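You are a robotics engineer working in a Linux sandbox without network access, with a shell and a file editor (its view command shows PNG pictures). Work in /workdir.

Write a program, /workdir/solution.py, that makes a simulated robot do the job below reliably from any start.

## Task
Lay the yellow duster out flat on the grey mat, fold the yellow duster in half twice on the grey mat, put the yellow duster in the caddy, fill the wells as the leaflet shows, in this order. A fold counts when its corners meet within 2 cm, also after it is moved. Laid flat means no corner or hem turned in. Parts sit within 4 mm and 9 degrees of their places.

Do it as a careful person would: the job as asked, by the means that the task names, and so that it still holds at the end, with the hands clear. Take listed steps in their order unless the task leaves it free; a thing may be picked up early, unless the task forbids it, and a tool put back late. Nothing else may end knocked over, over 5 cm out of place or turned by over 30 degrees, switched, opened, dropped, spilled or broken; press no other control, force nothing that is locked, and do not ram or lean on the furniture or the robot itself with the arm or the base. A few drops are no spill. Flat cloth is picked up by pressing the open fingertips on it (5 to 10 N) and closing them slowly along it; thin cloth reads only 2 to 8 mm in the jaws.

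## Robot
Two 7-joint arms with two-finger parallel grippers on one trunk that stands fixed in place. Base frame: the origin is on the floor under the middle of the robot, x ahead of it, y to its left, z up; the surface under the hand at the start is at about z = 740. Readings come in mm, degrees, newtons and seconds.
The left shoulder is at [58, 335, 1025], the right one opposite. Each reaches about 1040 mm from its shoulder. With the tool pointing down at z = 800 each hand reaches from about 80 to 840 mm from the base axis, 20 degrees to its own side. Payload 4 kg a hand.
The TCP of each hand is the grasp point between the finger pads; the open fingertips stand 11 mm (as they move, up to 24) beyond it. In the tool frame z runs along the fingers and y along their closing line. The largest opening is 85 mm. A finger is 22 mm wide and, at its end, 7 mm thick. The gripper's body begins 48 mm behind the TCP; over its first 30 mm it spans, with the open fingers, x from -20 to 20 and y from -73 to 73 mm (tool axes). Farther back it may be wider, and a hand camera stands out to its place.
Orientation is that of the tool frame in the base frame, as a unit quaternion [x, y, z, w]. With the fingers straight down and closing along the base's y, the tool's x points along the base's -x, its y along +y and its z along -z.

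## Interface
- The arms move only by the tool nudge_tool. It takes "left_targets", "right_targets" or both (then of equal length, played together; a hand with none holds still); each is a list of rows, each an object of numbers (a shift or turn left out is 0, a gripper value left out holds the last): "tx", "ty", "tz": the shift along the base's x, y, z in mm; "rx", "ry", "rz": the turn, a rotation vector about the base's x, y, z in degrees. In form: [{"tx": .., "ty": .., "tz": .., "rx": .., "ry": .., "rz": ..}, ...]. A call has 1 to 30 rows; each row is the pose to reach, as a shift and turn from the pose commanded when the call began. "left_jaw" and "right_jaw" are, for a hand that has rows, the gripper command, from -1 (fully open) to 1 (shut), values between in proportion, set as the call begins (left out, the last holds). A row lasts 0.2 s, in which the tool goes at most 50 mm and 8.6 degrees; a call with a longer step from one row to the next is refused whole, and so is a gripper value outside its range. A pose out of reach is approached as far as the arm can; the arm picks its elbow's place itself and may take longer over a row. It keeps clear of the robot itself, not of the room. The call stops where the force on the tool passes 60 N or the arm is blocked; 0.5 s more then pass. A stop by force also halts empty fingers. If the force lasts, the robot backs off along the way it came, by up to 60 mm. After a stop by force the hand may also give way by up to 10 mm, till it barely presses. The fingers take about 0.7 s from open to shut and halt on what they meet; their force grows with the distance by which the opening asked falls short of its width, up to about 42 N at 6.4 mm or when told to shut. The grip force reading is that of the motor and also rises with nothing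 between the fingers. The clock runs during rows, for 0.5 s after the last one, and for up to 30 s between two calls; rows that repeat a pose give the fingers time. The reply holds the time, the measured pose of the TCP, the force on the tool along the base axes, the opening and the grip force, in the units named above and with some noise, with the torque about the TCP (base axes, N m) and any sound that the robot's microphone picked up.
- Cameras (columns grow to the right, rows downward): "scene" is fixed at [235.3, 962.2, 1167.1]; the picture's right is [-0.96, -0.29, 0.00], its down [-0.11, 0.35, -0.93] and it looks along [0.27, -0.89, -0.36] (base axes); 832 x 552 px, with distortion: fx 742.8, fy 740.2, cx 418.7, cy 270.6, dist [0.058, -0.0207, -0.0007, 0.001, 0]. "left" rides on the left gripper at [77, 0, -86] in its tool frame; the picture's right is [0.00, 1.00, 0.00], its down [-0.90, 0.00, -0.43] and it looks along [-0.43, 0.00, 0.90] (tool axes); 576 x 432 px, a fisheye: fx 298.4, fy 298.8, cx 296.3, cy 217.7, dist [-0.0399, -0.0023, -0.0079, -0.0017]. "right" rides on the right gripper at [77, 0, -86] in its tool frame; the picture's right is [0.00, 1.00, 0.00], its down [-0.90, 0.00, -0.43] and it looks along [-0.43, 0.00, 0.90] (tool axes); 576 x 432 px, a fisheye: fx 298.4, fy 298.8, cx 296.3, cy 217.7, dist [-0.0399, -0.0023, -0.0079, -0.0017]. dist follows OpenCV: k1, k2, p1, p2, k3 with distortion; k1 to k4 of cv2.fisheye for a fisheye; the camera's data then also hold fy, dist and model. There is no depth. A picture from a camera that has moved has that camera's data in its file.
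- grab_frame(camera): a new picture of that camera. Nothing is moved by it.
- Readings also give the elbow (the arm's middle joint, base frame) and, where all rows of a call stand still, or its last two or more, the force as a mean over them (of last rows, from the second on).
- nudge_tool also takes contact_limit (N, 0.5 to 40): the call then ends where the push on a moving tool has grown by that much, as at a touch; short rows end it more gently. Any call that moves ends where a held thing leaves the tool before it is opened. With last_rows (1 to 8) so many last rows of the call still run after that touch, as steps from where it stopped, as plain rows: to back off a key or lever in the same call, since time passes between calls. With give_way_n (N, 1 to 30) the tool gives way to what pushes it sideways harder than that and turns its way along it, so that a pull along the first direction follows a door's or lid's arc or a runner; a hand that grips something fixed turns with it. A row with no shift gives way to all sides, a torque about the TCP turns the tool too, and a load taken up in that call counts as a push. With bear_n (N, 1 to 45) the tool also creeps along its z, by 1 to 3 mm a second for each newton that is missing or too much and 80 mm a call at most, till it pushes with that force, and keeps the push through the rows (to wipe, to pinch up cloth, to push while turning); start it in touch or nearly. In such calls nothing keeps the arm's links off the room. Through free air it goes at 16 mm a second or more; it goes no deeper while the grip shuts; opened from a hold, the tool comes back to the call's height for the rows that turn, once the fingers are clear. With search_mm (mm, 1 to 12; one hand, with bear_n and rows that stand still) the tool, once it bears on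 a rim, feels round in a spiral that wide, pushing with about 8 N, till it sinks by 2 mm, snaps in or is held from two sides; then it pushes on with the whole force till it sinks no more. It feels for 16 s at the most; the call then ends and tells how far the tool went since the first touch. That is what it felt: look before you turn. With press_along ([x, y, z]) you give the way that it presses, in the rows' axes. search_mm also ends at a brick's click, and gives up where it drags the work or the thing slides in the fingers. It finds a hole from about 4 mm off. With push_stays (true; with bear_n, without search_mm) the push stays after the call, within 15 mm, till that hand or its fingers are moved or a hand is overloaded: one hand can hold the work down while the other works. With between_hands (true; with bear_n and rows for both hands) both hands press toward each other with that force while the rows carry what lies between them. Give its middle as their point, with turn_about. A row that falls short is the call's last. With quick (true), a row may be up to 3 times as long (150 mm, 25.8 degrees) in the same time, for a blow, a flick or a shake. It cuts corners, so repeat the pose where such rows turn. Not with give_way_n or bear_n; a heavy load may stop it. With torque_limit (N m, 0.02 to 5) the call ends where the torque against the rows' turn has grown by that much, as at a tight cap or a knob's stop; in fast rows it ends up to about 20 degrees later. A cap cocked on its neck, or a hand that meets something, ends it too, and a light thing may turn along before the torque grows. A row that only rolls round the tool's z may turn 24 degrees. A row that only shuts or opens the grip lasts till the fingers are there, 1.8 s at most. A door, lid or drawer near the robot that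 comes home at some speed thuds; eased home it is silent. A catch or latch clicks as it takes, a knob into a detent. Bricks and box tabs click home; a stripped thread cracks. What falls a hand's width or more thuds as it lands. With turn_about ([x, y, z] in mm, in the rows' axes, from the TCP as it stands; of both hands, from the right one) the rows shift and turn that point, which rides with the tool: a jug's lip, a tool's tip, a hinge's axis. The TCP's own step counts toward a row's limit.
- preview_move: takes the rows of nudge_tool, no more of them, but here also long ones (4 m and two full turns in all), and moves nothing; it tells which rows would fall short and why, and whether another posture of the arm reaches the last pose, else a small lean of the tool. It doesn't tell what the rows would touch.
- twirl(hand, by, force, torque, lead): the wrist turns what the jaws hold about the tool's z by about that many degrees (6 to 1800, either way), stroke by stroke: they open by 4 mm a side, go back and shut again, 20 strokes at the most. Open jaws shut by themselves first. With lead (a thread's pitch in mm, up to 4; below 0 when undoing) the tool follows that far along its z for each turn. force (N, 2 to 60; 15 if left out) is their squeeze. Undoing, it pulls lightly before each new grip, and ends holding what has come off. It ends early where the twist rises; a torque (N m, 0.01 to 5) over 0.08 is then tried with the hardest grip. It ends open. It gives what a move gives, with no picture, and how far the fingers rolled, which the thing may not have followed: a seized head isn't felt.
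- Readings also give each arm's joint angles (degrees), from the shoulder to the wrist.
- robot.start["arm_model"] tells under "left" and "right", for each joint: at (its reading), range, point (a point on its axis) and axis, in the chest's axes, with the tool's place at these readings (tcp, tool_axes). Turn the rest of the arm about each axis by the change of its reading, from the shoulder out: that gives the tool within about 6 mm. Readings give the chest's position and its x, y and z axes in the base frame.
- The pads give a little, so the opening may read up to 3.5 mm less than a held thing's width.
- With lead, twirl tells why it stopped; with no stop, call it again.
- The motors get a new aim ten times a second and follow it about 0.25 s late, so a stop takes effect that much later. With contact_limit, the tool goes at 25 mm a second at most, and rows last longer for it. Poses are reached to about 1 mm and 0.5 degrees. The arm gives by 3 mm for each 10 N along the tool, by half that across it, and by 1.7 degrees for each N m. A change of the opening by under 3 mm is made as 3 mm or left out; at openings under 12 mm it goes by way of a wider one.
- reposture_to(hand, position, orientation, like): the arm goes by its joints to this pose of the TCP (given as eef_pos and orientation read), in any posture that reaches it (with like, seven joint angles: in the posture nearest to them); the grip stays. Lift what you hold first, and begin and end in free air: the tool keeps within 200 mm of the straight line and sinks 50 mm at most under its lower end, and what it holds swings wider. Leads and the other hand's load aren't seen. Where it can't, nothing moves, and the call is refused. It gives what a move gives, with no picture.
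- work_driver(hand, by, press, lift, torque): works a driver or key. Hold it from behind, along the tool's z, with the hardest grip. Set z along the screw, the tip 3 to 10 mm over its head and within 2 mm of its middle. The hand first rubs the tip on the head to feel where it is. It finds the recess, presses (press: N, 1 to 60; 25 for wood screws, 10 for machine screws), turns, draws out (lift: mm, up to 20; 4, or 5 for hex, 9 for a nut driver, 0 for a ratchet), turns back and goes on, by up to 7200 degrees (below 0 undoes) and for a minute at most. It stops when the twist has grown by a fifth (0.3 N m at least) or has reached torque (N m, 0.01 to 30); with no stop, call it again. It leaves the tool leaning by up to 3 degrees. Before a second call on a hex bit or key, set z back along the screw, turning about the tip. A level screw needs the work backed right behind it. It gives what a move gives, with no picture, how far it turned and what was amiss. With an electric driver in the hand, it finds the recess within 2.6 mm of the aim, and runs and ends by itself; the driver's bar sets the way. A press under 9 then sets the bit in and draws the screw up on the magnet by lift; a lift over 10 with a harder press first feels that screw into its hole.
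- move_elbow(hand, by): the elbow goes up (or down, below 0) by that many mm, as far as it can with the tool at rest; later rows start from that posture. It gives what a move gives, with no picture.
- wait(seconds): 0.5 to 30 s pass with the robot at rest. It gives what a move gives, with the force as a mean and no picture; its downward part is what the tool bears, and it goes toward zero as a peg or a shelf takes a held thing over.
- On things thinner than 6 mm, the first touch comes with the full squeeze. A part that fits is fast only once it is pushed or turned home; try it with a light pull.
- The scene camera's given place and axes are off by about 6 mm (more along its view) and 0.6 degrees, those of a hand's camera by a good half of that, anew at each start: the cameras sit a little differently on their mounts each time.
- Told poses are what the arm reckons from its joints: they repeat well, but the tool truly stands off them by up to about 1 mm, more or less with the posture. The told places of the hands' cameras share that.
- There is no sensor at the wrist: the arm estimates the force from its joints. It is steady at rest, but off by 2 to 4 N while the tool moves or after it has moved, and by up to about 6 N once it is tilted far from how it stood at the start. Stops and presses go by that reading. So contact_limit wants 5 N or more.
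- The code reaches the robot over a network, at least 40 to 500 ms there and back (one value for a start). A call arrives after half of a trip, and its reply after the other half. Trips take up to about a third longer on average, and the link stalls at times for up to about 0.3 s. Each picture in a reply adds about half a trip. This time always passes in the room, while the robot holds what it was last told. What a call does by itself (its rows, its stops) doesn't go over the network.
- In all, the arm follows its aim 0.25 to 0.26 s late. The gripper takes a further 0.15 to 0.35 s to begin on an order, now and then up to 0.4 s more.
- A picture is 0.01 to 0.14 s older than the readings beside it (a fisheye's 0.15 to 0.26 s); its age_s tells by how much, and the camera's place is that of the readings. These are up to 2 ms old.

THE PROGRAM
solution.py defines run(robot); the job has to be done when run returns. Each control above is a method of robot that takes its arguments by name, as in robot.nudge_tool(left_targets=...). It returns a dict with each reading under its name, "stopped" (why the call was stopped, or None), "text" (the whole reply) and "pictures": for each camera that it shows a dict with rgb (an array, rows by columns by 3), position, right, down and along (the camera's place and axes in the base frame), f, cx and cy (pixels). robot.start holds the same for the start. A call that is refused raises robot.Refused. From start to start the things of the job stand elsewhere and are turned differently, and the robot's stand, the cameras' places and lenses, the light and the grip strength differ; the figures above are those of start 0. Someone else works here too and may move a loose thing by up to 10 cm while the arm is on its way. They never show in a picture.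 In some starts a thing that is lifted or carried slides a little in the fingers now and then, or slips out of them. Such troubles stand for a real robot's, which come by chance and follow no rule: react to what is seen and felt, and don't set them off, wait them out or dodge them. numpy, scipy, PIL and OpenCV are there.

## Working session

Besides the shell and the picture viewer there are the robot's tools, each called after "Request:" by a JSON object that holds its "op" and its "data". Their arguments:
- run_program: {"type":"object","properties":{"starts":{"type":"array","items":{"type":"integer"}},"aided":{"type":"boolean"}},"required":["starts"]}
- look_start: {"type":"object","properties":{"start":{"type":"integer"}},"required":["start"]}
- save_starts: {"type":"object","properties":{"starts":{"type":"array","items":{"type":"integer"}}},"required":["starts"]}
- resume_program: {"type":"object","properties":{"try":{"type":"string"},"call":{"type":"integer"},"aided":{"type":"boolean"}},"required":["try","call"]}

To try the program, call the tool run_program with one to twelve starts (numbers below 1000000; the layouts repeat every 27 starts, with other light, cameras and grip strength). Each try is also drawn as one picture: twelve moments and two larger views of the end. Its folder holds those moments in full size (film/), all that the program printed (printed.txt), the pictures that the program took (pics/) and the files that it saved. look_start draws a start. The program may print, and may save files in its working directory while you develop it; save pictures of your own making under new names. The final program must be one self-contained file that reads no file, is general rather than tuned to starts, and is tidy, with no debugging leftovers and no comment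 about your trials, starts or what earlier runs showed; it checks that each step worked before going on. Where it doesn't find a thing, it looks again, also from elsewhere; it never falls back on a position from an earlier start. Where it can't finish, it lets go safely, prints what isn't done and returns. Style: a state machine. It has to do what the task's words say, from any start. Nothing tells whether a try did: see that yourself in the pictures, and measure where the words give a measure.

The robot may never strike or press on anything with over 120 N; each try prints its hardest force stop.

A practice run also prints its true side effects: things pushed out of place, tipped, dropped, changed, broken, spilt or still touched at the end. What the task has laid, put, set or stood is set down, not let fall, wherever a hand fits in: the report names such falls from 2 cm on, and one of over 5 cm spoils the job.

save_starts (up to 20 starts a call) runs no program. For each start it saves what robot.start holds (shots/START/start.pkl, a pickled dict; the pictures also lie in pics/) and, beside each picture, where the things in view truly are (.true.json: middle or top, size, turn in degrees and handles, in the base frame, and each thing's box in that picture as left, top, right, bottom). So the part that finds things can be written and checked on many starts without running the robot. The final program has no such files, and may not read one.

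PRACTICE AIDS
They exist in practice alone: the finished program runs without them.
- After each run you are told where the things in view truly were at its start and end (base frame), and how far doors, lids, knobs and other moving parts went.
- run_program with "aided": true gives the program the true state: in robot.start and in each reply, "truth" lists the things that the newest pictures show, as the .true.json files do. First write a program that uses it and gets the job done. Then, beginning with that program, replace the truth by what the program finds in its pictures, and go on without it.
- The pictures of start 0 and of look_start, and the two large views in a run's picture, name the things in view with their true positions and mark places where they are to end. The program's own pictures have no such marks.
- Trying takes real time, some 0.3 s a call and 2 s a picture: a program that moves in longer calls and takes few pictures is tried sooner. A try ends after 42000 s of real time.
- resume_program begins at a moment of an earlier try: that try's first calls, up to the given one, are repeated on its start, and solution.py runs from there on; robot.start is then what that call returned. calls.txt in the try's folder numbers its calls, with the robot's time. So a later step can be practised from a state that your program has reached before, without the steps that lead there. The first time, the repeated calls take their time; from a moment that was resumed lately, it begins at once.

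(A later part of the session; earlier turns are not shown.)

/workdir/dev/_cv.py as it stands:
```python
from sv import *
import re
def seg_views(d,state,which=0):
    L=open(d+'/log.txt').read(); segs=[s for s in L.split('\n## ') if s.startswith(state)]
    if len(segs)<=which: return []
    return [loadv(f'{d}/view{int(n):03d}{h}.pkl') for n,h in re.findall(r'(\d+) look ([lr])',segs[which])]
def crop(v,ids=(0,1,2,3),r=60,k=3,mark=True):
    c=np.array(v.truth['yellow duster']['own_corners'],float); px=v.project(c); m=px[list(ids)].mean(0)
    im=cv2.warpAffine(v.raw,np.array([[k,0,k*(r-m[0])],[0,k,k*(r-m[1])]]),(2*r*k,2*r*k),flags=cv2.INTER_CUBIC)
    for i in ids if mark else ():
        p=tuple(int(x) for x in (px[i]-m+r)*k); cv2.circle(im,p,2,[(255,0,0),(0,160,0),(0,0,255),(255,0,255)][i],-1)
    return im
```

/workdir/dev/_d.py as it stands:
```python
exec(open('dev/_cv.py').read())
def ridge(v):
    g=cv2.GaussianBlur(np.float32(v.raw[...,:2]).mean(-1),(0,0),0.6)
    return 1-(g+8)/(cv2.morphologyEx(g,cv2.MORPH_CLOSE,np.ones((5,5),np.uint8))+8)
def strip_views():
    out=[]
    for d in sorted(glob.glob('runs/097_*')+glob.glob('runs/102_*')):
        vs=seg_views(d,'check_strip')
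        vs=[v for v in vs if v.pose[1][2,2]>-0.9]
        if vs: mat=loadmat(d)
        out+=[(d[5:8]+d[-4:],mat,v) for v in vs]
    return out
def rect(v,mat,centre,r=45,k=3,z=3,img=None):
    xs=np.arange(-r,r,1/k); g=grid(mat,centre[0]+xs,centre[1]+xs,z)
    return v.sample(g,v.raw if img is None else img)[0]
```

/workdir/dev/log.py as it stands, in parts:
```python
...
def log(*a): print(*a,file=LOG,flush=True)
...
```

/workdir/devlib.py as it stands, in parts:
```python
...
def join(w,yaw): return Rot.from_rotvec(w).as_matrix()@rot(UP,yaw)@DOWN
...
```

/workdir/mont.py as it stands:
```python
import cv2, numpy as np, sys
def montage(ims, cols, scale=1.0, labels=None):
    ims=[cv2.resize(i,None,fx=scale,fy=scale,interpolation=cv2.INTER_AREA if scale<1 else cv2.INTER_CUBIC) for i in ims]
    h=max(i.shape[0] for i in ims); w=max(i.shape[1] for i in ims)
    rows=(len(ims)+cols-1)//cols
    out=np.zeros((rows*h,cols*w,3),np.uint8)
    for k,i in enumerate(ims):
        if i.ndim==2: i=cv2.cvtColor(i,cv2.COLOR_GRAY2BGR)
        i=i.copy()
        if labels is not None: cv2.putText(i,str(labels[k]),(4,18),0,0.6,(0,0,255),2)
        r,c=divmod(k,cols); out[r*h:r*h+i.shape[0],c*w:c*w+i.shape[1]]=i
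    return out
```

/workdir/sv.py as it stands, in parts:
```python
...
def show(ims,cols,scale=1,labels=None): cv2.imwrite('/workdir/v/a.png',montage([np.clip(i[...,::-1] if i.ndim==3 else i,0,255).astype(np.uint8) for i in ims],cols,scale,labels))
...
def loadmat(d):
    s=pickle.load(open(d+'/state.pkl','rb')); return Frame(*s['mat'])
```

Request:
{"op": "run_program", "data": {"starts": [411,412,413,414,415,416,418,423,433,435,401,408], "aided": true}}

```text
start 411: the program ran to its end; ended at 425 s after 192 calls; force stops 0; side effects: none; picture: runs/114_start411/film.png
truly, at the start (base frame, mm): yellow duster middle [724.0, -471.0, 740.0], its own corners [[910.0, -591.0, 741.0], [846.0, -295.0, 742.0], [548.0, -355.0, 741.0], [613.0, -649.0, 736.0]], 100% lying open; grey mat top [541.0, -152.0, 744.0], turned -86.0 degrees; caddy top [467.0, 170.0, 746.0], turned -92.0 degrees; caddy middle [516.0, 169.0, 755.0], turned -92.0 degrees; silver paint bottle middle [371.0, 411.0, 755.0], turned -93.0 degrees; gold paint bottle middle [651.0, 418.0, 783.0], turned -175.0 degrees; black paint bottle middle [549.0, 432.0, 783.0], turned -51.0 degrees; white glue bottle middle [650.0, 322.0, 792.0], turned 84.0 degrees; red paint dauber middle [376.0, 324.0, 751.0], turned -91.0 degrees; blue paint dauber middle [602.0, 330.0, 776.0], turned 96.0 degrees; green paint dauber middle [472.0, 345.0, 776.0], turned 34.0 degrees; orange paint dauber middle [459.0, 411.0, 776.0], turned 13.0 degrees; bottle board middle [560.0, 376.0, 743.0], turned -93.0 degrees; grey mat middle [541.0, -152.0, 742.0], turned -86.0 degrees; caddy leaflet middle [874.0, 186.0, 873.0], turned -94.0 degrees
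truly, at the end (base frame, mm): yellow duster middle [463.0, 178.0, 750.0], its own corners [[537.0, 102.0, 748.0], [526.0, 101.0, 748.0], [529.0, 106.0, 757.0], [529.0, 104.0, 747.0]], 26% lying open; grey mat top [541.0, -152.0, 744.0], turned -87.0 degrees; caddy top [467.0, 170.0, 746.0], turned -92.0 degrees; caddy middle [516.0, 169.0, 755.0], turned -92.0 degrees; silver paint bottle middle [371.0, 411.0, 755.0], turned -93.0 degrees; gold paint bottle middle [651.0, 418.0, 783.0], turned -175.0 degrees; black paint bottle middle [549.0, 432.0, 783.0], turned -51.0 degrees; white glue bottle middle [650.0, 322.0, 792.0], turned 84.0 degrees; red paint dauber middle [376.0, 324.0, 751.0], turned -91.0 degrees; blue paint dauber middle [602.0, 330.0, 776.0], turned 96.0 degrees; green paint dauber middle [472.0, 345.0, 776.0], turned 34.0 degrees; orange paint dauber middle [459.0, 411.0, 776.0], turned 13.0 degrees; bottle board middle [560.0, 376.0, 743.0], turned -93.0 degrees; grey mat middle [541.0, -152.0, 742.0], turned -87.0 degrees
Not done: put the silver paint in its well; put the gold paint in its well; put the black paint in its well; put the glue in its well; put the red dauber in its well; put the blue dauber in its well; put the green dauber in its well; put the orange dauber in its well

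start 412: the program ran to its end; ended at 367 s after 194 calls; force stops 0; side effects: none; picture: runs/114_start412/film.png
truly, at the start (base frame, mm): yellow duster middle [687.0, -351.0, 741.0], its own corners [[878.0, -463.0, 741.0], [801.0, -171.0, 742.0], [506.0, -242.0, 741.0], [583.0, -535.0, 740.0]], 100% lying open; grey mat top [482.0, -50.0, 744.0], turned -92.0 degrees; caddy top [437.0, 276.0, 746.0], turned -91.0 degrees; caddy middle [486.0, 275.0, 755.0], turned -91.0 degrees; silver paint bottle middle [515.0, 438.0, 783.0], turned -90.0 degrees; gold paint bottle middle [584.0, 473.0, 783.0], turned -135.0 degrees; black paint bottle middle [482.0, 582.0, 755.0], turned -178.0 degrees; white glue bottle middle [464.0, 429.0, 792.0], turned 159.0 degrees; red paint dauber middle [337.0, 417.0, 776.0], turned -123.0 degrees; blue paint dauber middle [340.0, 508.0, 776.0], turned 118.0 degrees; green paint dauber middle [662.0, 419.0, 751.0], turned 90.0 degrees; orange paint dauber middle [402.0, 527.0, 776.0], turned 140.0 degrees; bottle board middle [480.0, 470.0, 743.0], turned -90.0 degrees; caddy leaflet middle [795.0, 300.0, 873.0], turned -88.0 degrees; grey mat middle [482.0, -50.0, 742.0], turned -92.0 degrees
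truly, at the end (base frame, mm): yellow duster middle [438.0, 284.0, 749.0], its own corners [[505.0, 202.0, 748.0], [505.0, 208.0, 749.0], [502.0, 212.0, 759.0], [501.0, 207.0, 747.0]], 26% lying open; grey mat top [482.0, -51.0, 744.0], turned -92.0 degrees; caddy top [437.0, 276.0, 746.0], turned -91.0 degrees; caddy middle [486.0, 275.0, 755.0], turned -91.0 degrees; silver paint bottle middle [515.0, 438.0, 783.0], turned -90.0 degrees; gold paint bottle middle [584.0, 473.0, 783.0], turned -135.0 degrees; black paint bottle middle [482.0, 582.0, 755.0], turned -178.0 degrees; white glue bottle middle [464.0, 429.0, 792.0], turned 159.0 degrees; red paint dauber middle [337.0, 417.0, 776.0], turned -123.0 degrees; blue paint dauber middle [340.0, 508.0, 776.0], turned 118.0 degrees; green paint dauber middle [662.0, 419.0, 751.0], turned 90.0 degrees; orange paint dauber middle [402.0, 527.0, 776.0], turned 140.0 degrees; bottle board middle [480.0, 470.0, 743.0], turned -90.0 degrees; grey mat middle [482.0, -51.0, 742.0], turned -92.0 degrees; caddy leaflet middle [795.0, 300.0, 873.0], turned -88.0 degrees
Not done: put the silver paint in its well; put the gold paint in its well; put the black paint in its well; put the glue in its well; put the red dauber in its well; put the blue dauber in its well; put the green dauber in its well; put the orange dauber in its well

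start 413: the program ran to its end; ended at 372 s after 183 calls; force stops 0; side effects: none; picture: runs/114_start413/film.png
truly, at the start (base frame, mm): yellow duster middle [806.0, -322.0, 741.0], its own corners [[1006.0, -413.0, 741.0], [899.0, -130.0, 742.0], [618.0, -243.0, 741.0], [726.0, -499.0, 765.0]], 100% lying open; grey mat top [632.0, -6.0, 744.0], turned -91.0 degrees; caddy top [561.0, 310.0, 746.0], turned -87.0 degrees; caddy middle [610.0, 313.0, 755.0], turned -87.0 degrees; silver paint bottle middle [665.0, 536.0, 783.0], turned -173.0 degrees; gold paint bottle middle [767.0, 496.0, 783.0], turned -158.0 degrees; black paint bottle middle [643.0, 587.0, 783.0], turned 135.0 degrees; white glue bottle middle [618.0, 492.0, 792.0], turned -92.0 degrees; red paint dauber middle [442.0, 541.0, 751.0], turned 89.0 degrees; blue paint dauber middle [574.0, 434.0, 751.0], turned -114.0 degrees; green paint dauber middle [720.0, 442.0, 766.0], turned -137.0 degrees; orange paint dauber middle [553.0, 528.0, 776.0], turned -152.0 degrees; grey mat middle [632.0, -6.0, 742.0], turned -91.0 degrees
truly, at the end (base frame, mm): yellow duster middle [559.0, 314.0, 749.0], its own corners [[637.0, 240.0, 747.0], [630.0, 242.0, 749.0], [630.0, 248.0, 758.0], [627.0, 244.0, 747.0]], 26% lying open; grey mat top [632.0, -6.0, 744.0], turned -91.0 degrees; caddy top [561.0, 310.0, 746.0], turned -87.0 degrees; caddy middle [610.0, 313.0, 755.0], turned -87.0 degrees; silver paint bottle middle [665.0, 536.0, 783.0], turned -173.0 degrees; gold paint bottle middle [767.0, 496.0, 783.0], turned -158.0 degrees; black paint bottle middle [643.0, 587.0, 783.0], turned 135.0 degrees; white glue bottle middle [618.0, 492.0, 792.0], turned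 -92.0 degrees; red paint dauber middle [442.0, 541.0, 751.0], turned 89.0 degrees; blue paint dauber middle [574.0, 434.0, 751.0], turned -114.0 degrees; green paint dauber middle [720.0, 442.0, 766.0], turned -137.0 degrees; orange paint dauber middle [553.0, 528.0, 776.0], turned -152.0 degrees; bottle board middle [623.0, 524.0, 743.0], turned -87.0 degrees; grey mat middle [632.0, -6.0, 742.0], turned -91.0 degrees; caddy leaflet middle [973.0, 221.0, 873.0], turned -102.0 degrees
Not done: put the silver paint in its well; put the gold paint in its well; put the black paint in its well; put the glue in its well; put the red dauber in its well; put the blue dauber in its well; put the green dauber in its well; put the orange dauber in its well

start 414: the program ran to its end; ended at 361 s after 183 calls; force stops 0; side effects: none; picture: runs/114_start414/film.png
truly, at the start (base frame, mm): yellow duster middle [714.0, -508.0, 741.0], its own corners [[901.0, -626.0, 741.0], [831.0, -332.0, 742.0], [535.0, -398.0, 741.0], [627.0, -639.0, 768.0]], 100% lying open; grey mat top [588.0, -142.0, 744.0], turned -90.0 degrees; caddy top [539.0, 159.0, 746.0], turned -90.0 degrees; caddy middle [588.0, 159.0, 755.0], turned -90.0 degrees; silver paint bottle middle [627.0, 378.0, 783.0], turned 75.0 degrees; gold paint bottle middle [518.0, 357.0, 783.0], turned -142.0 degrees; black paint bottle middle [614.0, 430.0, 783.0], turned 176.0 degrees; white glue bottle middle [695.0, 343.0, 792.0], turned 29.0 degrees; red paint dauber middle [422.0, 399.0, 751.0], turned 85.0 degrees; blue paint dauber middle [469.0, 442.0, 776.0], turned 94.0 degrees; green paint dauber middle [737.0, 434.0, 770.0], turned 46.0 degrees; orange paint dauber middle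 [625.0, 327.0, 776.0], turned -13.0 degrees; grey mat middle [588.0, -142.0, 742.0], turned -90.0 degrees; bottle board middle [598.0, 376.0, 743.0], turned -99.0 degrees
truly, at the end (base frame, mm): yellow duster middle [536.0, 164.0, 750.0], its own corners [[614.0, 89.0, 748.0], [599.0, 88.0, 749.0], [601.0, 95.0, 757.0], [602.0, 90.0, 747.0]], 27% lying open; grey mat top [588.0, -143.0, 744.0], turned -90.0 degrees; caddy top [539.0, 159.0, 746.0], turned -90.0 degrees; caddy middle [588.0, 159.0, 755.0], turned -90.0 degrees; silver paint bottle middle [627.0, 378.0, 783.0], turned 75.0 degrees; gold paint bottle middle [518.0, 357.0, 783.0], turned -142.0 degrees; black paint bottle middle [614.0, 430.0, 783.0], turned 176.0 degrees; white glue bottle middle [695.0, 343.0, 792.0], turned 29.0 degrees; red paint dauber middle [422.0, 399.0, 751.0], turned 85.0 degrees; blue paint dauber middle [469.0, 442.0, 776.0], turned 94.0 degrees; green paint dauber middle [737.0, 434.0, 770.0], turned 46.0 degrees; orange paint dauber middle [625.0, 327.0, 776.0], turned -13.0 degrees; bottle board middle [598.0, 376.0, 743.0], turned -99.0 degrees; grey mat middle [588.0, -143.0, 742.0], turned -90.0 degrees; caddy leaflet middle [903.0, 185.0, 873.0], turned -90.0 degrees
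Not done: put the silver paint in its well; put the gold paint in its well; put the black paint in its well; put the glue in its well; put the red dauber in its well; put the blue dauber in its well; put the green dauber in its well; put the orange dauber in its well

start 415: the program ran to its end; ended at 437 s after 196 calls; force stops 0; side effects: none; picture: runs/114_start415/film.png
truly, at the start (base frame, mm): yellow duster middle [681.0, -390.0, 741.0], its own corners [[900.0, -426.0, 741.0], [719.0, -182.0, 742.0], [473.0, -359.0, 741.0], [657.0, -495.0, 749.0]], 100% lying open; grey mat top [497.0, -66.0, 744.0], turned -87.0 degrees; caddy top [411.0, 263.0, 746.0], turned -96.0 degrees; caddy middle [460.0, 258.0, 755.0], turned -96.0 degrees; silver paint bottle middle [453.0, 573.0, 755.0], turned -3.0 degrees; gold paint bottle middle [533.0, 435.0, 783.0], turned -100.0 degrees; black paint bottle middle [560.0, 504.0, 783.0], turned -108.0 degrees; white glue bottle middle [701.0, 447.0, 757.0], turned -94.0 degrees; red paint dauber middle [385.0, 460.0, 776.0], turned -145.0 degrees; blue paint dauber middle [322.0, 512.0, 770.0], turned -168.0 degrees; green paint dauber middle [361.0, 417.0, 776.0], turned -72.0 degrees; orange paint dauber middle [383.0, 521.0, 776.0], turned 82.0 degrees; grey mat middle [497.0, -66.0, 742.0], turned -87.0 degrees; bottle board middle [480.0, 470.0, 743.0], turned -90.0 degrees; caddy leaflet middle [819.0, 188.0, 873.0], turned -84.0 degrees
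truly, at the end (base frame, mm): yellow duster middle [411.0, 265.0, 750.0], its own corners [[475.0, 179.0, 748.0], [468.0, 182.0, 753.0], [473.0, 192.0, 759.0], [471.0, 187.0, 747.0]], 27% lying open; grey mat top [497.0, -67.0, 744.0], turned -87.0 degrees; caddy top [411.0, 263.0, 746.0], turned -96.0 degrees; caddy middle [460.0, 258.0, 755.0], turned -96.0 degrees; silver paint bottle middle [453.0, 573.0, 755.0], turned -3.0 degrees; gold paint bottle middle [533.0, 435.0, 783.0], turned -100.0 degrees; black paint bottle middle [560.0, 504.0, 783.0], turned -108.0 degrees; white glue bottle middle [701.0, 447.0, 757.0], turned -94.0 degrees; red paint dauber middle [385.0, 460.0, 776.0], turned -145.0 degrees; blue paint dauber middle [322.0, 512.0, 770.0], turned -168.0 degrees; green paint dauber middle [361.0, 417.0, 776.0], turned -72.0 degrees; orange paint dauber middle [383.0, 521.0, 776.0], turned 82.0 degrees; bottle board middle [480.0, 470.0, 743.0], turned -90.0 degrees; grey mat middle [497.0, -67.0, 742.0], turned -87.0 degrees; caddy leaflet middle [819.0, 188.0, 873.0], turned -84.0 degrees
Not done: put the silver paint in its well; put the gold paint in its well; put the black paint in its well; put the glue in its well; put the red dauber in its well; put the blue dauber in its well; put the green dauber in its well; put the orange dauber in its well

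start 416: the program ran to its end; ended at 385 s after 185 calls; force stops 0; side effects: none; picture: runs/114_start416/film.png
truly, at the start (base frame, mm): yellow duster middle [735.0, -456.0, 741.0], its own corners [[940.0, -537.0, 741.0], [815.0, -262.0, 742.0], [538.0, -385.0, 741.0], [680.0, -541.0, 749.0]], 98% lying open; grey mat top [595.0, -101.0, 744.0], turned -86.0 degrees; caddy top [531.0, 220.0, 746.0], turned -90.0 degrees; caddy middle [580.0, 220.0, 755.0], turned -90.0 degrees; silver paint bottle middle [399.0, 395.0, 755.0], turned -94.0 degrees; gold paint bottle middle [690.0, 476.0, 783.0], turned -159.0 degrees; black paint bottle middle [716.0, 368.0, 783.0], turned -123.0 degrees; white glue bottle middle [648.0, 557.0, 757.0], turned -7.0 degrees; red paint dauber middle [423.0, 445.0, 770.0], turned -60.0 degrees; blue paint dauber middle [628.0, 443.0, 776.0], turned 170.0 degrees; green paint dauber middle [520.0, 338.0, 769.0], turned 103.0 degrees; orange paint dauber middle [580.0, 337.0, 770.0], turned 56.0 degrees; grey mat middle [595.0, -101.0, 742.0], turned -86.0 degrees; bottle board middle [595.0, 421.0, 743.0], turned -93.0 degrees
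truly, at the end (base frame, mm): yellow duster middle [530.0, 229.0, 749.0], its own corners [[602.0, 150.0, 747.0], [599.0, 153.0, 749.0], [600.0, 161.0, 755.0], [596.0, 156.0, 747.0]], 27% lying open; grey mat top [595.0, -103.0, 744.0], turned -86.0 degrees; caddy top [531.0, 220.0, 746.0], turned -90.0 degrees; caddy middle [580.0, 220.0, 755.0], turned -90.0 degrees; silver paint bottle middle [399.0, 395.0, 755.0], turned -94.0 degrees; gold paint bottle middle [690.0, 476.0, 783.0], turned -159.0 degrees; black paint bottle middle [716.0, 368.0, 783.0], turned -123.0 degrees; white glue bottle middle [648.0, 557.0, 757.0], turned -7.0 degrees; red paint dauber middle [423.0, 445.0, 770.0], turned -60.0 degrees; blue paint dauber middle [628.0, 443.0, 776.0], turned 170.0 degrees; green paint dauber middle [512.0, 339.0, 769.0], turned 114.0 degrees; orange paint dauber middle [580.0, 337.0, 770.0], turned 56.0 degrees; bottle board middle [595.0, 421.0, 743.0], turned -93.0 degrees; grey mat middle [595.0, -103.0, 742.0], turned -86.0 degrees; caddy leaflet middle [908.0, 171.0, 873.0], turned -87.0 degrees
Not done: put the silver paint in its well; put the gold paint in its well; put the black paint in its well; put the glue in its well; put the red dauber in its well; put the blue dauber in its well; put the green dauber in its well; put the orange dauber in its well

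start 418: the program ran to its end; ended at 400 s after 193 calls; force stops 0; side effects: none; picture: runs/114_start418/film.png
truly, at the start (base frame, mm): yellow duster middle [786.0, -355.0, 740.0], its own corners [[957.0, -493.0, 739.0], [924.0, -192.0, 742.0], [622.0, -225.0, 741.0], [667.0, -493.0, 704.0]], 100% lying open; grey mat top [592.0, -7.0, 744.0], turned -94.0 degrees; caddy top [560.0, 335.0, 746.0], turned -90.0 degrees; caddy middle [609.0, 335.0, 755.0], turned -90.0 degrees; silver paint bottle middle [532.0, 494.0, 783.0], turned 15.0 degrees; gold paint bottle middle [662.0, 578.0, 783.0], turned 151.0 degrees; black paint bottle middle [592.0, 584.0, 783.0], turned -35.0 degrees; white glue bottle middle [680.0, 496.0, 792.0], turned -94.0 degrees; red paint dauber middle [523.0, 599.0, 776.0], turned 41.0 degrees; blue paint dauber middle [754.0, 498.0, 751.0], turned 88.0 degrees; green paint dauber middle [609.0, 486.0, 776.0], turned 121.0 degrees; orange paint dauber middle [455.0, 556.0, 776.0], turned -38.0 degrees; bottle board middle [577.0, 536.0, 743.0], turned -94.0 degrees; grey mat middle [592.0, -7.0, 742.0], turned -94.0 degrees
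truly, at the end (base frame, mm): yellow duster middle [556.0, 339.0, 751.0], its own corners [[640.0, 289.0, 747.0], [619.0, 251.0, 747.0], [621.0, 259.0, 756.0], [624.0, 277.0, 748.0]], 26% lying open; grey mat top [592.0, -7.0, 744.0], turned -94.0 degrees; caddy top [560.0, 335.0, 746.0], turned -90.0 degrees; caddy middle [609.0, 335.0, 755.0], turned -90.0 degrees; silver paint bottle middle [532.0, 494.0, 783.0], turned 15.0 degrees; gold paint bottle middle [662.0, 578.0, 783.0], turned 151.0 degrees; black paint bottle middle [592.0, 584.0, 783.0], turned -35.0 degrees; white glue bottle middle [680.0, 496.0, 792.0], turned -94.0 degrees; red paint dauber middle [523.0, 599.0, 776.0], turned 41.0 degrees; blue paint dauber middle [754.0, 498.0, 751.0], turned 88.0 degrees; green paint dauber middle [609.0, 486.0, 776.0], turned 121.0 degrees; orange paint dauber middle [455.0, 556.0, 776.0], turned -38.0 degrees; bottle board middle [577.0, 536.0, 743.0], turned -94.0 degrees; grey mat middle [592.0, -7.0, 742.0], turned -94.0 degrees; caddy leaflet middle [924.0, 304.0, 873.0], turned -92.0 degrees
Not done: put the silver paint in its well; put the gold paint in its well; put the black paint in its well; put the glue in its well; put the red dauber in its well; put the blue dauber in its well; put the green dauber in its well; put the orange dauber in its well

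start 423: the program ran to its end; ended at 338 s after 184 calls; force stops 0; side effects: none; picture: runs/114_start423/film.png
truly, at the start (base frame, mm): yellow duster middle [758.0, -410.0, 741.0], its own corners [[964.0, -493.0, 741.0], [844.0, -215.0, 742.0], [563.0, -330.0, 741.0], [687.0, -599.0, 760.0]], 100% lying open; grey mat top [533.0, -101.0, 744.0], turned -90.0 degrees; caddy top [504.0, 211.0, 746.0], turned -87.0 degrees; caddy middle [553.0, 214.0, 755.0], turned -87.0 degrees; silver paint bottle middle [551.0, 393.0, 783.0], turned -1.0 degrees; gold paint bottle middle [638.0, 469.0, 783.0], turned 7.0 degrees; black paint bottle middle [491.0, 468.0, 783.0], turned 94.0 degrees; white glue bottle middle [620.0, 376.0, 792.0], turned -90.0 degrees; red paint dauber middle [536.0, 446.0, 776.0], turned -110.0 degrees; blue paint dauber middle [432.0, 436.0, 776.0], turned -72.0 degrees; green paint dauber middle [698.0, 368.0, 751.0], turned 93.0 degrees; orange paint dauber middle [379.0, 495.0, 770.0], turned -16.0 degrees; bottle board middle [515.0, 409.0, 743.0], turned -90.0 degrees; grey mat middle [533.0, -101.0, 742.0], turned -90.0 degrees; caddy leaflet middle [854.0, 270.0, 873.0], turned -92.0 degrees
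truly, at the end (base frame, mm): yellow duster middle [504.0, 215.0, 750.0], its own corners [[589.0, 145.0, 748.0], [568.0, 138.0, 750.0], [575.0, 151.0, 757.0], [576.0, 146.0, 747.0]], 27% lying open; grey mat top [533.0, -101.0, 744.0], turned -90.0 degrees; caddy top [504.0, 211.0, 746.0], turned -87.0 degrees; caddy middle [553.0, 214.0, 755.0], turned -87.0 degrees; silver paint bottle middle [551.0, 393.0, 783.0], turned -1.0 degrees; gold paint bottle middle [638.0, 469.0, 783.0], turned 7.0 degrees; black paint bottle middle [491.0, 468.0, 783.0], turned 94.0 degrees; white glue bottle middle [620.0, 376.0, 792.0], turned -90.0 degrees; red paint dauber middle [536.0, 446.0, 776.0], turned -110.0 degrees; blue paint dauber middle [432.0, 436.0, 776.0], turned -72.0 degrees; green paint dauber middle [698.0, 368.0, 751.0], turned 93.0 degrees; orange paint dauber middle [379.0, 495.0, 770.0], turned -16.0 degrees; bottle board middle [515.0, 409.0, 743.0], turned -90.0 degrees; grey mat middle [533.0, -101.0, 742.0], turned -90.0 degrees; caddy leaflet middle [854.0, 270.0, 873.0], turned -92.0 degrees
Not done: put the silver paint in its well; put the gold paint in its well; put the black paint in its well; put the glue in its well; put the red dauber in its well; put the blue dauber in its well; put the green dauber in its well; put the orange dauber in its well

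start 433: the program ran to its end; ended at 421 s after 202 calls; force stops 0; side effects: none; picture: runs/114_start433/film.png
truly, at the start (base frame, mm): yellow duster middle [610.0, -315.0, 741.0], its own corners [[812.0, -406.0, 741.0], [704.0, -124.0, 742.0], [419.0, -227.0, 741.0], [527.0, -496.0, 724.0]], 100% lying open; grey mat top [445.0, -8.0, 744.0], turned -94.0 degrees; caddy top [381.0, 320.0, 746.0], turned -90.0 degrees; caddy middle [430.0, 320.0, 755.0], turned -90.0 degrees; silver paint bottle middle [367.0, 637.0, 755.0], turned 178.0 degrees; gold paint bottle middle [548.0, 549.0, 783.0], turned -95.0 degrees; black paint bottle middle [460.0, 585.0, 783.0], turned 9.0 degrees; white glue bottle middle [543.0, 485.0, 792.0], turned -95.0 degrees; red paint dauber middle [366.0, 445.0, 766.0], turned -9.0 degrees; blue paint dauber middle [396.0, 503.0, 776.0], turned 39.0 degrees; green paint dauber middle [268.0, 599.0, 751.0], turned 86.0 degrees; orange paint dauber middle [386.0, 562.0, 776.0], turned -119.0 degrees; grey mat middle [445.0, -8.0, 742.0], turned -94.0 degrees; bottle board middle [441.0, 526.0, 743.0], turned -95.0 degrees; caddy leaflet middle [762.0, 305.0, 873.0], turned -89.0 degrees
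truly, at the end (base frame, mm): yellow duster middle [381.0, 315.0, 750.0], its own corners [[449.0, 234.0, 747.0], [451.0, 236.0, 747.0], [447.0, 240.0, 755.0], [450.0, 250.0, 747.0]], 27% lying open; grey mat top [444.0, -8.0, 744.0], turned -94.0 degrees; caddy top [381.0, 320.0, 746.0], turned -90.0 degrees; caddy middle [430.0, 320.0, 755.0], turned -90.0 degrees; silver paint bottle middle [367.0, 637.0, 755.0], turned 178.0 degrees; gold paint bottle middle [548.0, 549.0, 783.0], turned -95.0 degrees; black paint bottle middle [460.0, 585.0, 783.0], turned 9.0 degrees; white glue bottle middle [543.0, 485.0, 792.0], turned -95.0 degrees; red paint dauber middle [366.0, 445.0, 766.0], turned -9.0 degrees; blue paint dauber middle [396.0, 503.0, 776.0], turned 39.0 degrees; green paint dauber middle [268.0, 599.0, 751.0], turned 86.0 degrees; orange paint dauber middle [386.0, 562.0, 776.0], turned -119.0 degrees; bottle board middle [441.0, 526.0, 743.0], turned -95.0 degrees; grey mat middle [444.0, -8.0, 742.0], turned -94.0 degrees; caddy leaflet middle [762.0, 305.0, 873.0], turned -89.0 degrees
Not done: put the silver paint in its well; put the gold paint in its well; put the black paint in its well; put the glue in its well; put the red dauber in its well; put the blue dauber in its well; put the green dauber in its well; put the orange dauber in its well

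start 435: the program ran to its end; ended at 362 s after 173 calls; force stops 0; side effects: none; picture: runs/114_start435/film.png
truly, at the start (base frame, mm): yellow duster middle [668.0, -355.0, 741.0], its own corners [[882.0, -410.0, 741.0], [727.0, -151.0, 742.0], [464.0, -300.0, 741.0], [616.0, -549.0, 727.0]], 100% lying open; grey mat top [488.0, -52.0, 744.0], turned -92.0 degrees; caddy top [438.0, 261.0, 746.0], turned -87.0 degrees; caddy middle [487.0, 264.0, 755.0], turned -87.0 degrees; silver paint bottle middle [381.0, 506.0, 783.0], turned -108.0 degrees; gold paint bottle middle [594.0, 572.0, 755.0], turned 179.0 degrees; black paint bottle middle [663.0, 438.0, 755.0], turned 93.0 degrees; white glue bottle middle [572.0, 455.0, 792.0], turned -84.0 degrees; red paint dauber middle [291.0, 506.0, 751.0], turned -89.0 degrees; blue paint dauber middle [506.0, 497.0, 776.0], turned -174.0 degrees; green paint dauber middle [305.0, 419.0, 751.0], turned 90.0 degrees; orange paint dauber middle [529.0, 586.0, 751.0], turned 178.0 degrees; grey mat middle [488.0, -52.0, 742.0], turned -92.0 degrees; bottle board middle [480.0, 470.0, 743.0], turned -90.0 degrees; caddy leaflet middle [822.0, 271.0, 873.0], turned -100.0 degrees
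truly, at the end (base frame, mm): yellow duster middle [433.0, 271.0, 750.0], its own corners [[505.0, 196.0, 748.0], [508.0, 205.0, 749.0], [509.0, 208.0, 759.0], [500.0, 201.0, 747.0]], 27% lying open; grey mat top [488.0, -52.0, 744.0], turned -92.0 degrees; caddy top [438.0, 261.0, 746.0], turned -87.0 degrees; caddy middle [487.0, 264.0, 755.0], turned -87.0 degrees; silver paint bottle middle [381.0, 506.0, 783.0], turned -108.0 degrees; gold paint bottle middle [594.0, 572.0, 755.0], turned 179.0 degrees; black paint bottle middle [663.0, 438.0, 755.0], turned 93.0 degrees; white glue bottle middle [572.0, 455.0, 792.0], turned -84.0 degrees; red paint dauber middle [291.0, 506.0, 751.0], turned -89.0 degrees; blue paint dauber middle [506.0, 497.0, 776.0], turned -174.0 degrees; green paint dauber middle [305.0, 419.0, 751.0], turned 90.0 degrees; orange paint dauber middle [529.0, 586.0, 751.0], turned 178.0 degrees; bottle board middle [480.0, 470.0, 743.0], turned -90.0 degrees; grey mat middle [488.0, -52.0, 742.0], turned -92.0 degrees; caddy leaflet middle [822.0, 271.0, 873.0], turned -100.0 degrees
Not done: put the silver paint in its well; put the gold paint in its well; put the black paint in its well; put the glue in its well; put the red dauber in its well; put the blue dauber in its well; put the green dauber in its well; put the orange dauber in its well

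start 401: the program ran to its end; ended at 446 s after 217 calls; force stops 0; side effects: none; picture: runs/114_start401/film.png
truly, at the start (base frame, mm): yellow duster middle [632.0, -336.0, 740.0], its own corners [[802.0, -477.0, 741.0], [772.0, -176.0, 742.0], [470.0, -201.0, 741.0], [502.0, -495.0, 728.0]], 100% lying open; grey mat top [445.0, 0.0, 744.0], turned -89.0 degrees; caddy top [367.0, 320.0, 746.0], turned -94.0 degrees; caddy middle [416.0, 316.0, 755.0], turned -94.0 degrees; silver paint bottle middle [545.0, 493.0, 783.0], turned 55.0 degrees; gold paint bottle middle [580.0, 569.0, 783.0], turned 25.0 degrees; black paint bottle middle [492.0, 583.0, 783.0], turned 63.0 degrees; white glue bottle middle [335.0, 591.0, 792.0], turned -34.0 degrees; red paint dauber middle [499.0, 516.0, 776.0], turned -180.0 degrees; blue paint dauber middle [430.0, 622.0, 751.0], turned 176.0 degrees; green paint dauber middle [397.0, 551.0, 776.0], turned 179.0 degrees; orange paint dauber middle [272.0, 530.0, 770.0], turned -174.0 degrees; grey mat middle [445.0, 0.0, 742.0], turned -89.0 degrees; bottle board middle [438.0, 525.0, 743.0], turned -95.0 degrees; caddy leaflet middle [766.0, 309.0, 873.0], turned -94.0 degrees
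truly, at the end (base frame, mm): yellow duster middle [364.0, 315.0, 750.0], its own corners [[448.0, 262.0, 747.0], [417.0, 219.0, 747.0], [419.0, 227.0, 757.0], [427.0, 252.0, 748.0]], 29% lying open; grey mat top [445.0, 0.0, 744.0], turned -89.0 degrees; caddy top [367.0, 320.0, 746.0], turned -94.0 degrees; caddy middle [416.0, 316.0, 755.0], turned -94.0 degrees; silver paint bottle middle [545.0, 493.0, 783.0], turned 55.0 degrees; gold paint bottle middle [580.0, 569.0, 783.0], turned 25.0 degrees; black paint bottle middle [492.0, 583.0, 783.0], turned 63.0 degrees; white glue bottle middle [335.0, 591.0, 792.0], turned -34.0 degrees; red paint dauber middle [499.0, 516.0, 776.0], turned -180.0 degrees; blue paint dauber middle [430.0, 622.0, 751.0], turned 176.0 degrees; green paint dauber middle [397.0, 551.0, 776.0], turned 179.0 degrees; orange paint dauber middle [272.0, 530.0, 770.0], turned -174.0 degrees; bottle board middle [438.0, 525.0, 743.0], turned -95.0 degrees; grey mat middle [445.0, 0.0, 742.0], turned -89.0 degrees; caddy leaflet middle [766.0, 309.0, 873.0], turned -94.0 degrees
Not done: put the silver paint in its well; put the gold paint in its well; put the black paint in its well; put the glue in its well; put the red dauber in its well; put the blue dauber in its well; put the green dauber in its well; put the orange dauber in its well

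start 408: the program ran to its end; ended at 323 s after 170 calls; force stops 0; side effects: none; picture: runs/114_start408/film.png
truly, at the start (base frame, mm): yellow duster middle [668.0, -355.0, 741.0], its own corners [[882.0, -410.0, 741.0], [727.0, -151.0, 742.0], [464.0, -300.0, 741.0], [616.0, -549.0, 727.0]], 100% lying open; grey mat top [488.0, -52.0, 744.0], turned -92.0 degrees; caddy top [438.0, 261.0, 746.0], turned -87.0 degrees; caddy middle [487.0, 264.0, 755.0], turned -87.0 degrees; silver paint bottle middle [381.0, 506.0, 783.0], turned -108.0 degrees; gold paint bottle middle [594.0, 572.0, 755.0], turned 179.0 degrees; black paint bottle middle [663.0, 438.0, 755.0], turned 93.0 degrees; white glue bottle middle [572.0, 455.0, 792.0], turned -84.0 degrees; red paint dauber middle [291.0, 506.0, 751.0], turned -89.0 degrees; blue paint dauber middle [506.0, 497.0, 776.0], turned -174.0 degrees; green paint dauber middle [305.0, 419.0, 751.0], turned 90.0 degrees; orange paint dauber middle [529.0, 586.0, 751.0], turned 178.0 degrees; grey mat middle [488.0, -52.0, 742.0], turned -92.0 degrees; bottle board middle [480.0, 470.0, 743.0], turned -90.0 degrees; caddy leaflet middle [822.0, 271.0, 873.0], turned -100.0 degrees
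truly, at the end (base frame, mm): yellow duster middle [437.0, 264.0, 749.0], its own corners [[515.0, 190.0, 748.0], [511.0, 194.0, 749.0], [509.0, 199.0, 758.0], [508.0, 194.0, 747.0]], 27% lying open; grey mat top [488.0, -52.0, 744.0], turned -92.0 degrees; caddy top [438.0, 261.0, 746.0], turned -87.0 degrees; caddy middle [487.0, 264.0, 755.0], turned -87.0 degrees; silver paint bottle middle [381.0, 506.0, 783.0], turned -108.0 degrees; gold paint bottle middle [594.0, 572.0, 755.0], turned 179.0 degrees; black paint bottle middle [663.0, 438.0, 755.0], turned 93.0 degrees; white glue bottle middle [572.0, 455.0, 792.0], turned -84.0 degrees; red paint dauber middle [291.0, 506.0, 751.0], turned -89.0 degrees; blue paint dauber middle [506.0, 497.0, 776.0], turned -174.0 degrees; green paint dauber middle [305.0, 419.0, 751.0], turned 90.0 degrees; orange paint dauber middle [529.0, 586.0, 751.0], turned 178.0 degrees; bottle board middle [480.0, 470.0, 743.0], turned -90.0 degrees; grey mat middle [488.0, -52.0, 742.0], turned -92.0 degrees; caddy leaflet middle [822.0, 271.0, 873.0], turned -100.0 degrees
Not done: put the silver paint in its well; put the gold paint in its well; put the black paint in its well; put the glue in its well; put the red dauber in its well; put the blue dauber in its well; put the green dauber in its well; put the orange dauber in its well
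```

```bash
cd /workdir; ./f3.sh 114 | cut -c1-250
```

```text
401  |  -4,-13   0, -6 w2.2 3.0 1.9 |  18,  8  -6,-19  -3,  2 z18 =36 |  18,  8  -6,-21  -2, -5 z 9 =37 |  18,  8  -6,-21  -2, -5 z 9 =37 |  21, 10 -11,-33  -8,-25 z 9 =53
408  |  -7,-14   1, -6 w3.5 2.1 |   5, -6   2, -3   2,  7 z15 =19 |   6, -6   2, -4   0,  1 z11 =13 |   6, -6   2, -4   0,  1 z11 =13 |   8, -4   3,  0   1,  5 z11 =15
411  |  -2, -9  -2, -7 w3.4 2.7 |   8,  1  -5, -8  -2,  3 z15 =18 |   9,  1  -4,-10  -1, -4 z 9 =17 |   9,  1  -4,-10  -1, -4 z 9 =17 |   8, -3  -3, -3   0,  2 z10 =13
412  |  -5,-12   2, -8 w3.6 2.3 |   3, -6   2, -1  -2,  6 z14 =18 |   3, -6   2, -2  -1,  0 z 9 =10 |   3, -6   2, -2  -1,  0 z 9 =10 |   4, -5   4,  1   1,  5 z12 =15
413  |  -6,-14   4, -7 w4.1 1.9 |   9, -3   2, -8   0,  4 z19 =22 |   8, -3   1,-10  -1, -3 z11 =14 |   8, -3   1,-10  -1, -3 z11 =14 |  10, -4   3, -2   3,  4 z11 =15
414  |  -4,-13  -1, -8 w3.3 2.1 |  14,  1  -5, -9  -4,  0 z13 =22 |  12, -1  -7,-11  -4, -5 z 8 =21 |  12, -1  -7,-11  -4, -5 z 8 =21 |  12, -1  -3, -2  -1,  5 z10 =16
415  |  -6,-13  -1, -9 w2.7 3.1 2.0 |   3, -9  -7, -9  -3, 10 z16 =25 |   3, -9  -7,-11  -2,  2 z10 =15 |   3, -9  -7,-11  -2,  2 z10 =15 |   4, -8  -3, -5   2,  5 z12 =17
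416  |  -2,-12   1, -4 w3.1 2.4 |   5, -9   2,-12   3,  0 z14 =16 |   5,-10   1,-14   2, -5 z 8 =14 |   5,-10   1,-14   2, -5 z 8 =14 |   5, -7   3, -4   4,  4 z 8 =13
418  |  -4, -3  -5, -4 w3.6 2.0 |  13, 12  -8,-19   0,  5 z12 =37 |  13, 13  -9,-21   0, -2 z 8 =40 |  13, 13  -9,-21   0, -2 z 8 =40 |  15, 13  -3,-26  -2,-18 z 8 =42
423  |  -4,-13  -1, -9 w4.4 2.0 |  12, -2 -17,-18  -7,  5 z20 =33 |  12, -2 -17,-19  -6, -4 z 9 =33 |  12, -2 -17,-19  -6, -4 z 9 =33 |  13, -1  -8, -8  -1,  5 z10 =22
433  |  -4,-11   1, -7 w4.0 2.5 |  -1,-15   2, -5   2,  5 z14 =24 |  -2,-16   1, -6   1,  0 z11 =19 |  -2,-16   1, -6   1,  0 z11 =19 |   0,-16   2,-14  -2,-10 z 8 =16
435  |  -5,-19  -2, -5 w4.0 2.1 |  -1,-12   3, -3   4,  4 z15 =23 |  -1,-12   2, -5   3, -3 z 9 =14 |  -1,-12   2, -5   3, -3 z 9 =14 |   5, -5   8,  4   9,  7 z12 =16
```

```bash
cd /workdir && cat > dev/_tr.py <<'E'
import glob,re,sys,numpy as np
for d in sorted(sum([glob.glob(f'runs/{r}_*') for r in sys.argv[1:]],[])):
    L=open(d+'/log.txt').read()
    if '## fold_twice' not in L: continue
    L=L[L.index('## fold_twice'):]; L=L[:L.find('## patted')]
    A=[np.array(eval(m)) for m in re.findall(r'(\[\[.*\]\]) top',L)]
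    U=[A[0]]+[b for a,b in zip(A,A[1:]) if np.abs(a-b).max()>1]
    print(d[-3:],re.findall('#> grip (.*)',L),' | '.join('c0 %d,%d c3 %d,%d'%(*(u-U[0])[0,:2],*(u-U[0])[3,:2])+(' c1 %d,%d c2 %d,%d'%(*(u-U[0])[1,:2],*(u-U[0])[2,:2]) if u[1,1]>60 and u[1,2]<30 else '') for u in U[1:]))
E
python dev/_tr.py 114; python - <<'E'
from sv import *
exec(open('dev/_d.py').read())
ims=[];lab=[]
for s in (412,418,423,401):
    d=f'runs/114_start{s}'; vs=[v for v in seg_views(d,'fold_twice') if v.hand=='left'][-4:]; mat=loadmat(d)
    for v in vs:
        ims.append(v.raw[20:340,90:500]); lab.append(str(s))
show(ims,4,0.95,lab)
E
```

```text
401 ['2.2', '3.0'] c0 16,14 c3 0,-3 c1 -27,2 c2 -19,-4 | c0 16,14 c3 0,-3 c1 -14,8 c2 -15,-4 | c0 21,17 c3 -1,-4 c1 -30,4 c2 -20,-5 | c0 21,17 c3 -1,-4 | c0 21,17 c3 -1,-4 | c0 21,17 c3 -1,-4 | c0 21,17 c3 -1,-4
408 ['3.5'] c0 13,7 c3 0,-2 c1 -19,1 c2 -17,-1 | c0 13,7 c3 0,-2 | c0 13,6 c3 0,-2 | c0 12,6 c3 0,-2 | c0 13,6 c3 0,-2
411 ['3.4'] c0 9,9 c3 -1,-2 c1 -23,-1 c2 -20,-5 | c0 9,9 c3 -1,-2 | c0 9,8 c3 -1,-2 | c0 9,8 c3 -1,-2 | c0 9,8 c3 -1,-2
412 ['3.6'] c0 9,6 c3 1,-2 c1 -15,0 c2 -17,-3 | c0 9,6 c3 1,-2 | c0 9,5 c3 1,-2 | c0 9,4 c3 1,-2 | c0 9,4 c3 1,-2
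413 ['4.1'] c0 14,10 c3 -1,-1 c1 -21,5 c2 -17,-1 | c0 14,10 c3 -1,-1 | c0 14,10 c3 -1,-1 | c0 14,10 c3 -1,-1 | c0 14,10 c3 -1,-1
414 ['3.3'] c0 17,12 c3 -1,-2 c1 -21,-4 c2 -25,-9 | c0 17,12 c3 -1,-2 | c0 17,12 c3 -1,-2 | c0 17,12 c3 -1,-2 | c0 17,12 c3 -1,-2
415 ['2.7', '3.1'] c0 7,6 c3 -1,-2 c1 -14,1 c2 -14,-2 | c0 7,6 c3 -1,-2 c1 -8,3 c2 -11,-2 | c0 8,4 c3 0,-3 c1 -16,-3 c2 -16,-3 | c0 8,4 c3 0,-3 | c0 9,2 c3 0,-3 | c0 9,1 c3 0,-3 | c0 9,1 c3 0,-3
416 ['3.1'] c0 6,3 c3 -1,-3 c1 -20,-3 c2 -17,-4 | c0 6,3 c3 -1,-3 | c0 6,0 c3 -1,-3 | c0 6,0 c3 -1,-3 | c0 6,0 c3 -1,-3
418 ['3.6'] c0 15,16 c3 -1,0 | c0 15,16 c3 -1,0 | c0 17,15 c3 -1,0 | c0 17,15 c3 0,0 | c0 17,15 c3 0,0
423 ['4.4'] c0 14,12 c3 -1,-2 c1 -21,1 c2 -18,-5 | c0 15,10 c3 -1,-2 | c0 15,9 c3 -1,-2 | c0 15,9 c3 -1,-2 | c0 15,9 c3 -1,-2
433 ['4.0'] c0 2,-1 c3 1,-1 c1 -16,-3 c2 -20,-2 | c0 2,-1 c3 1,-1 | c0 3,-5 c3 0,-1 | c0 3,-5 c3 0,-1 | c0 3,-5 c3 0,-1
435 ['4.0'] c0 3,4 c3 0,-2 c1 -12,-1 c2 -15,0 | c0 3,4 c3 0,-2 | c0 4,5 c3 0,-2 | c0 4,5 c3 0,-2 | c0 4,5 c3 0,-2
```

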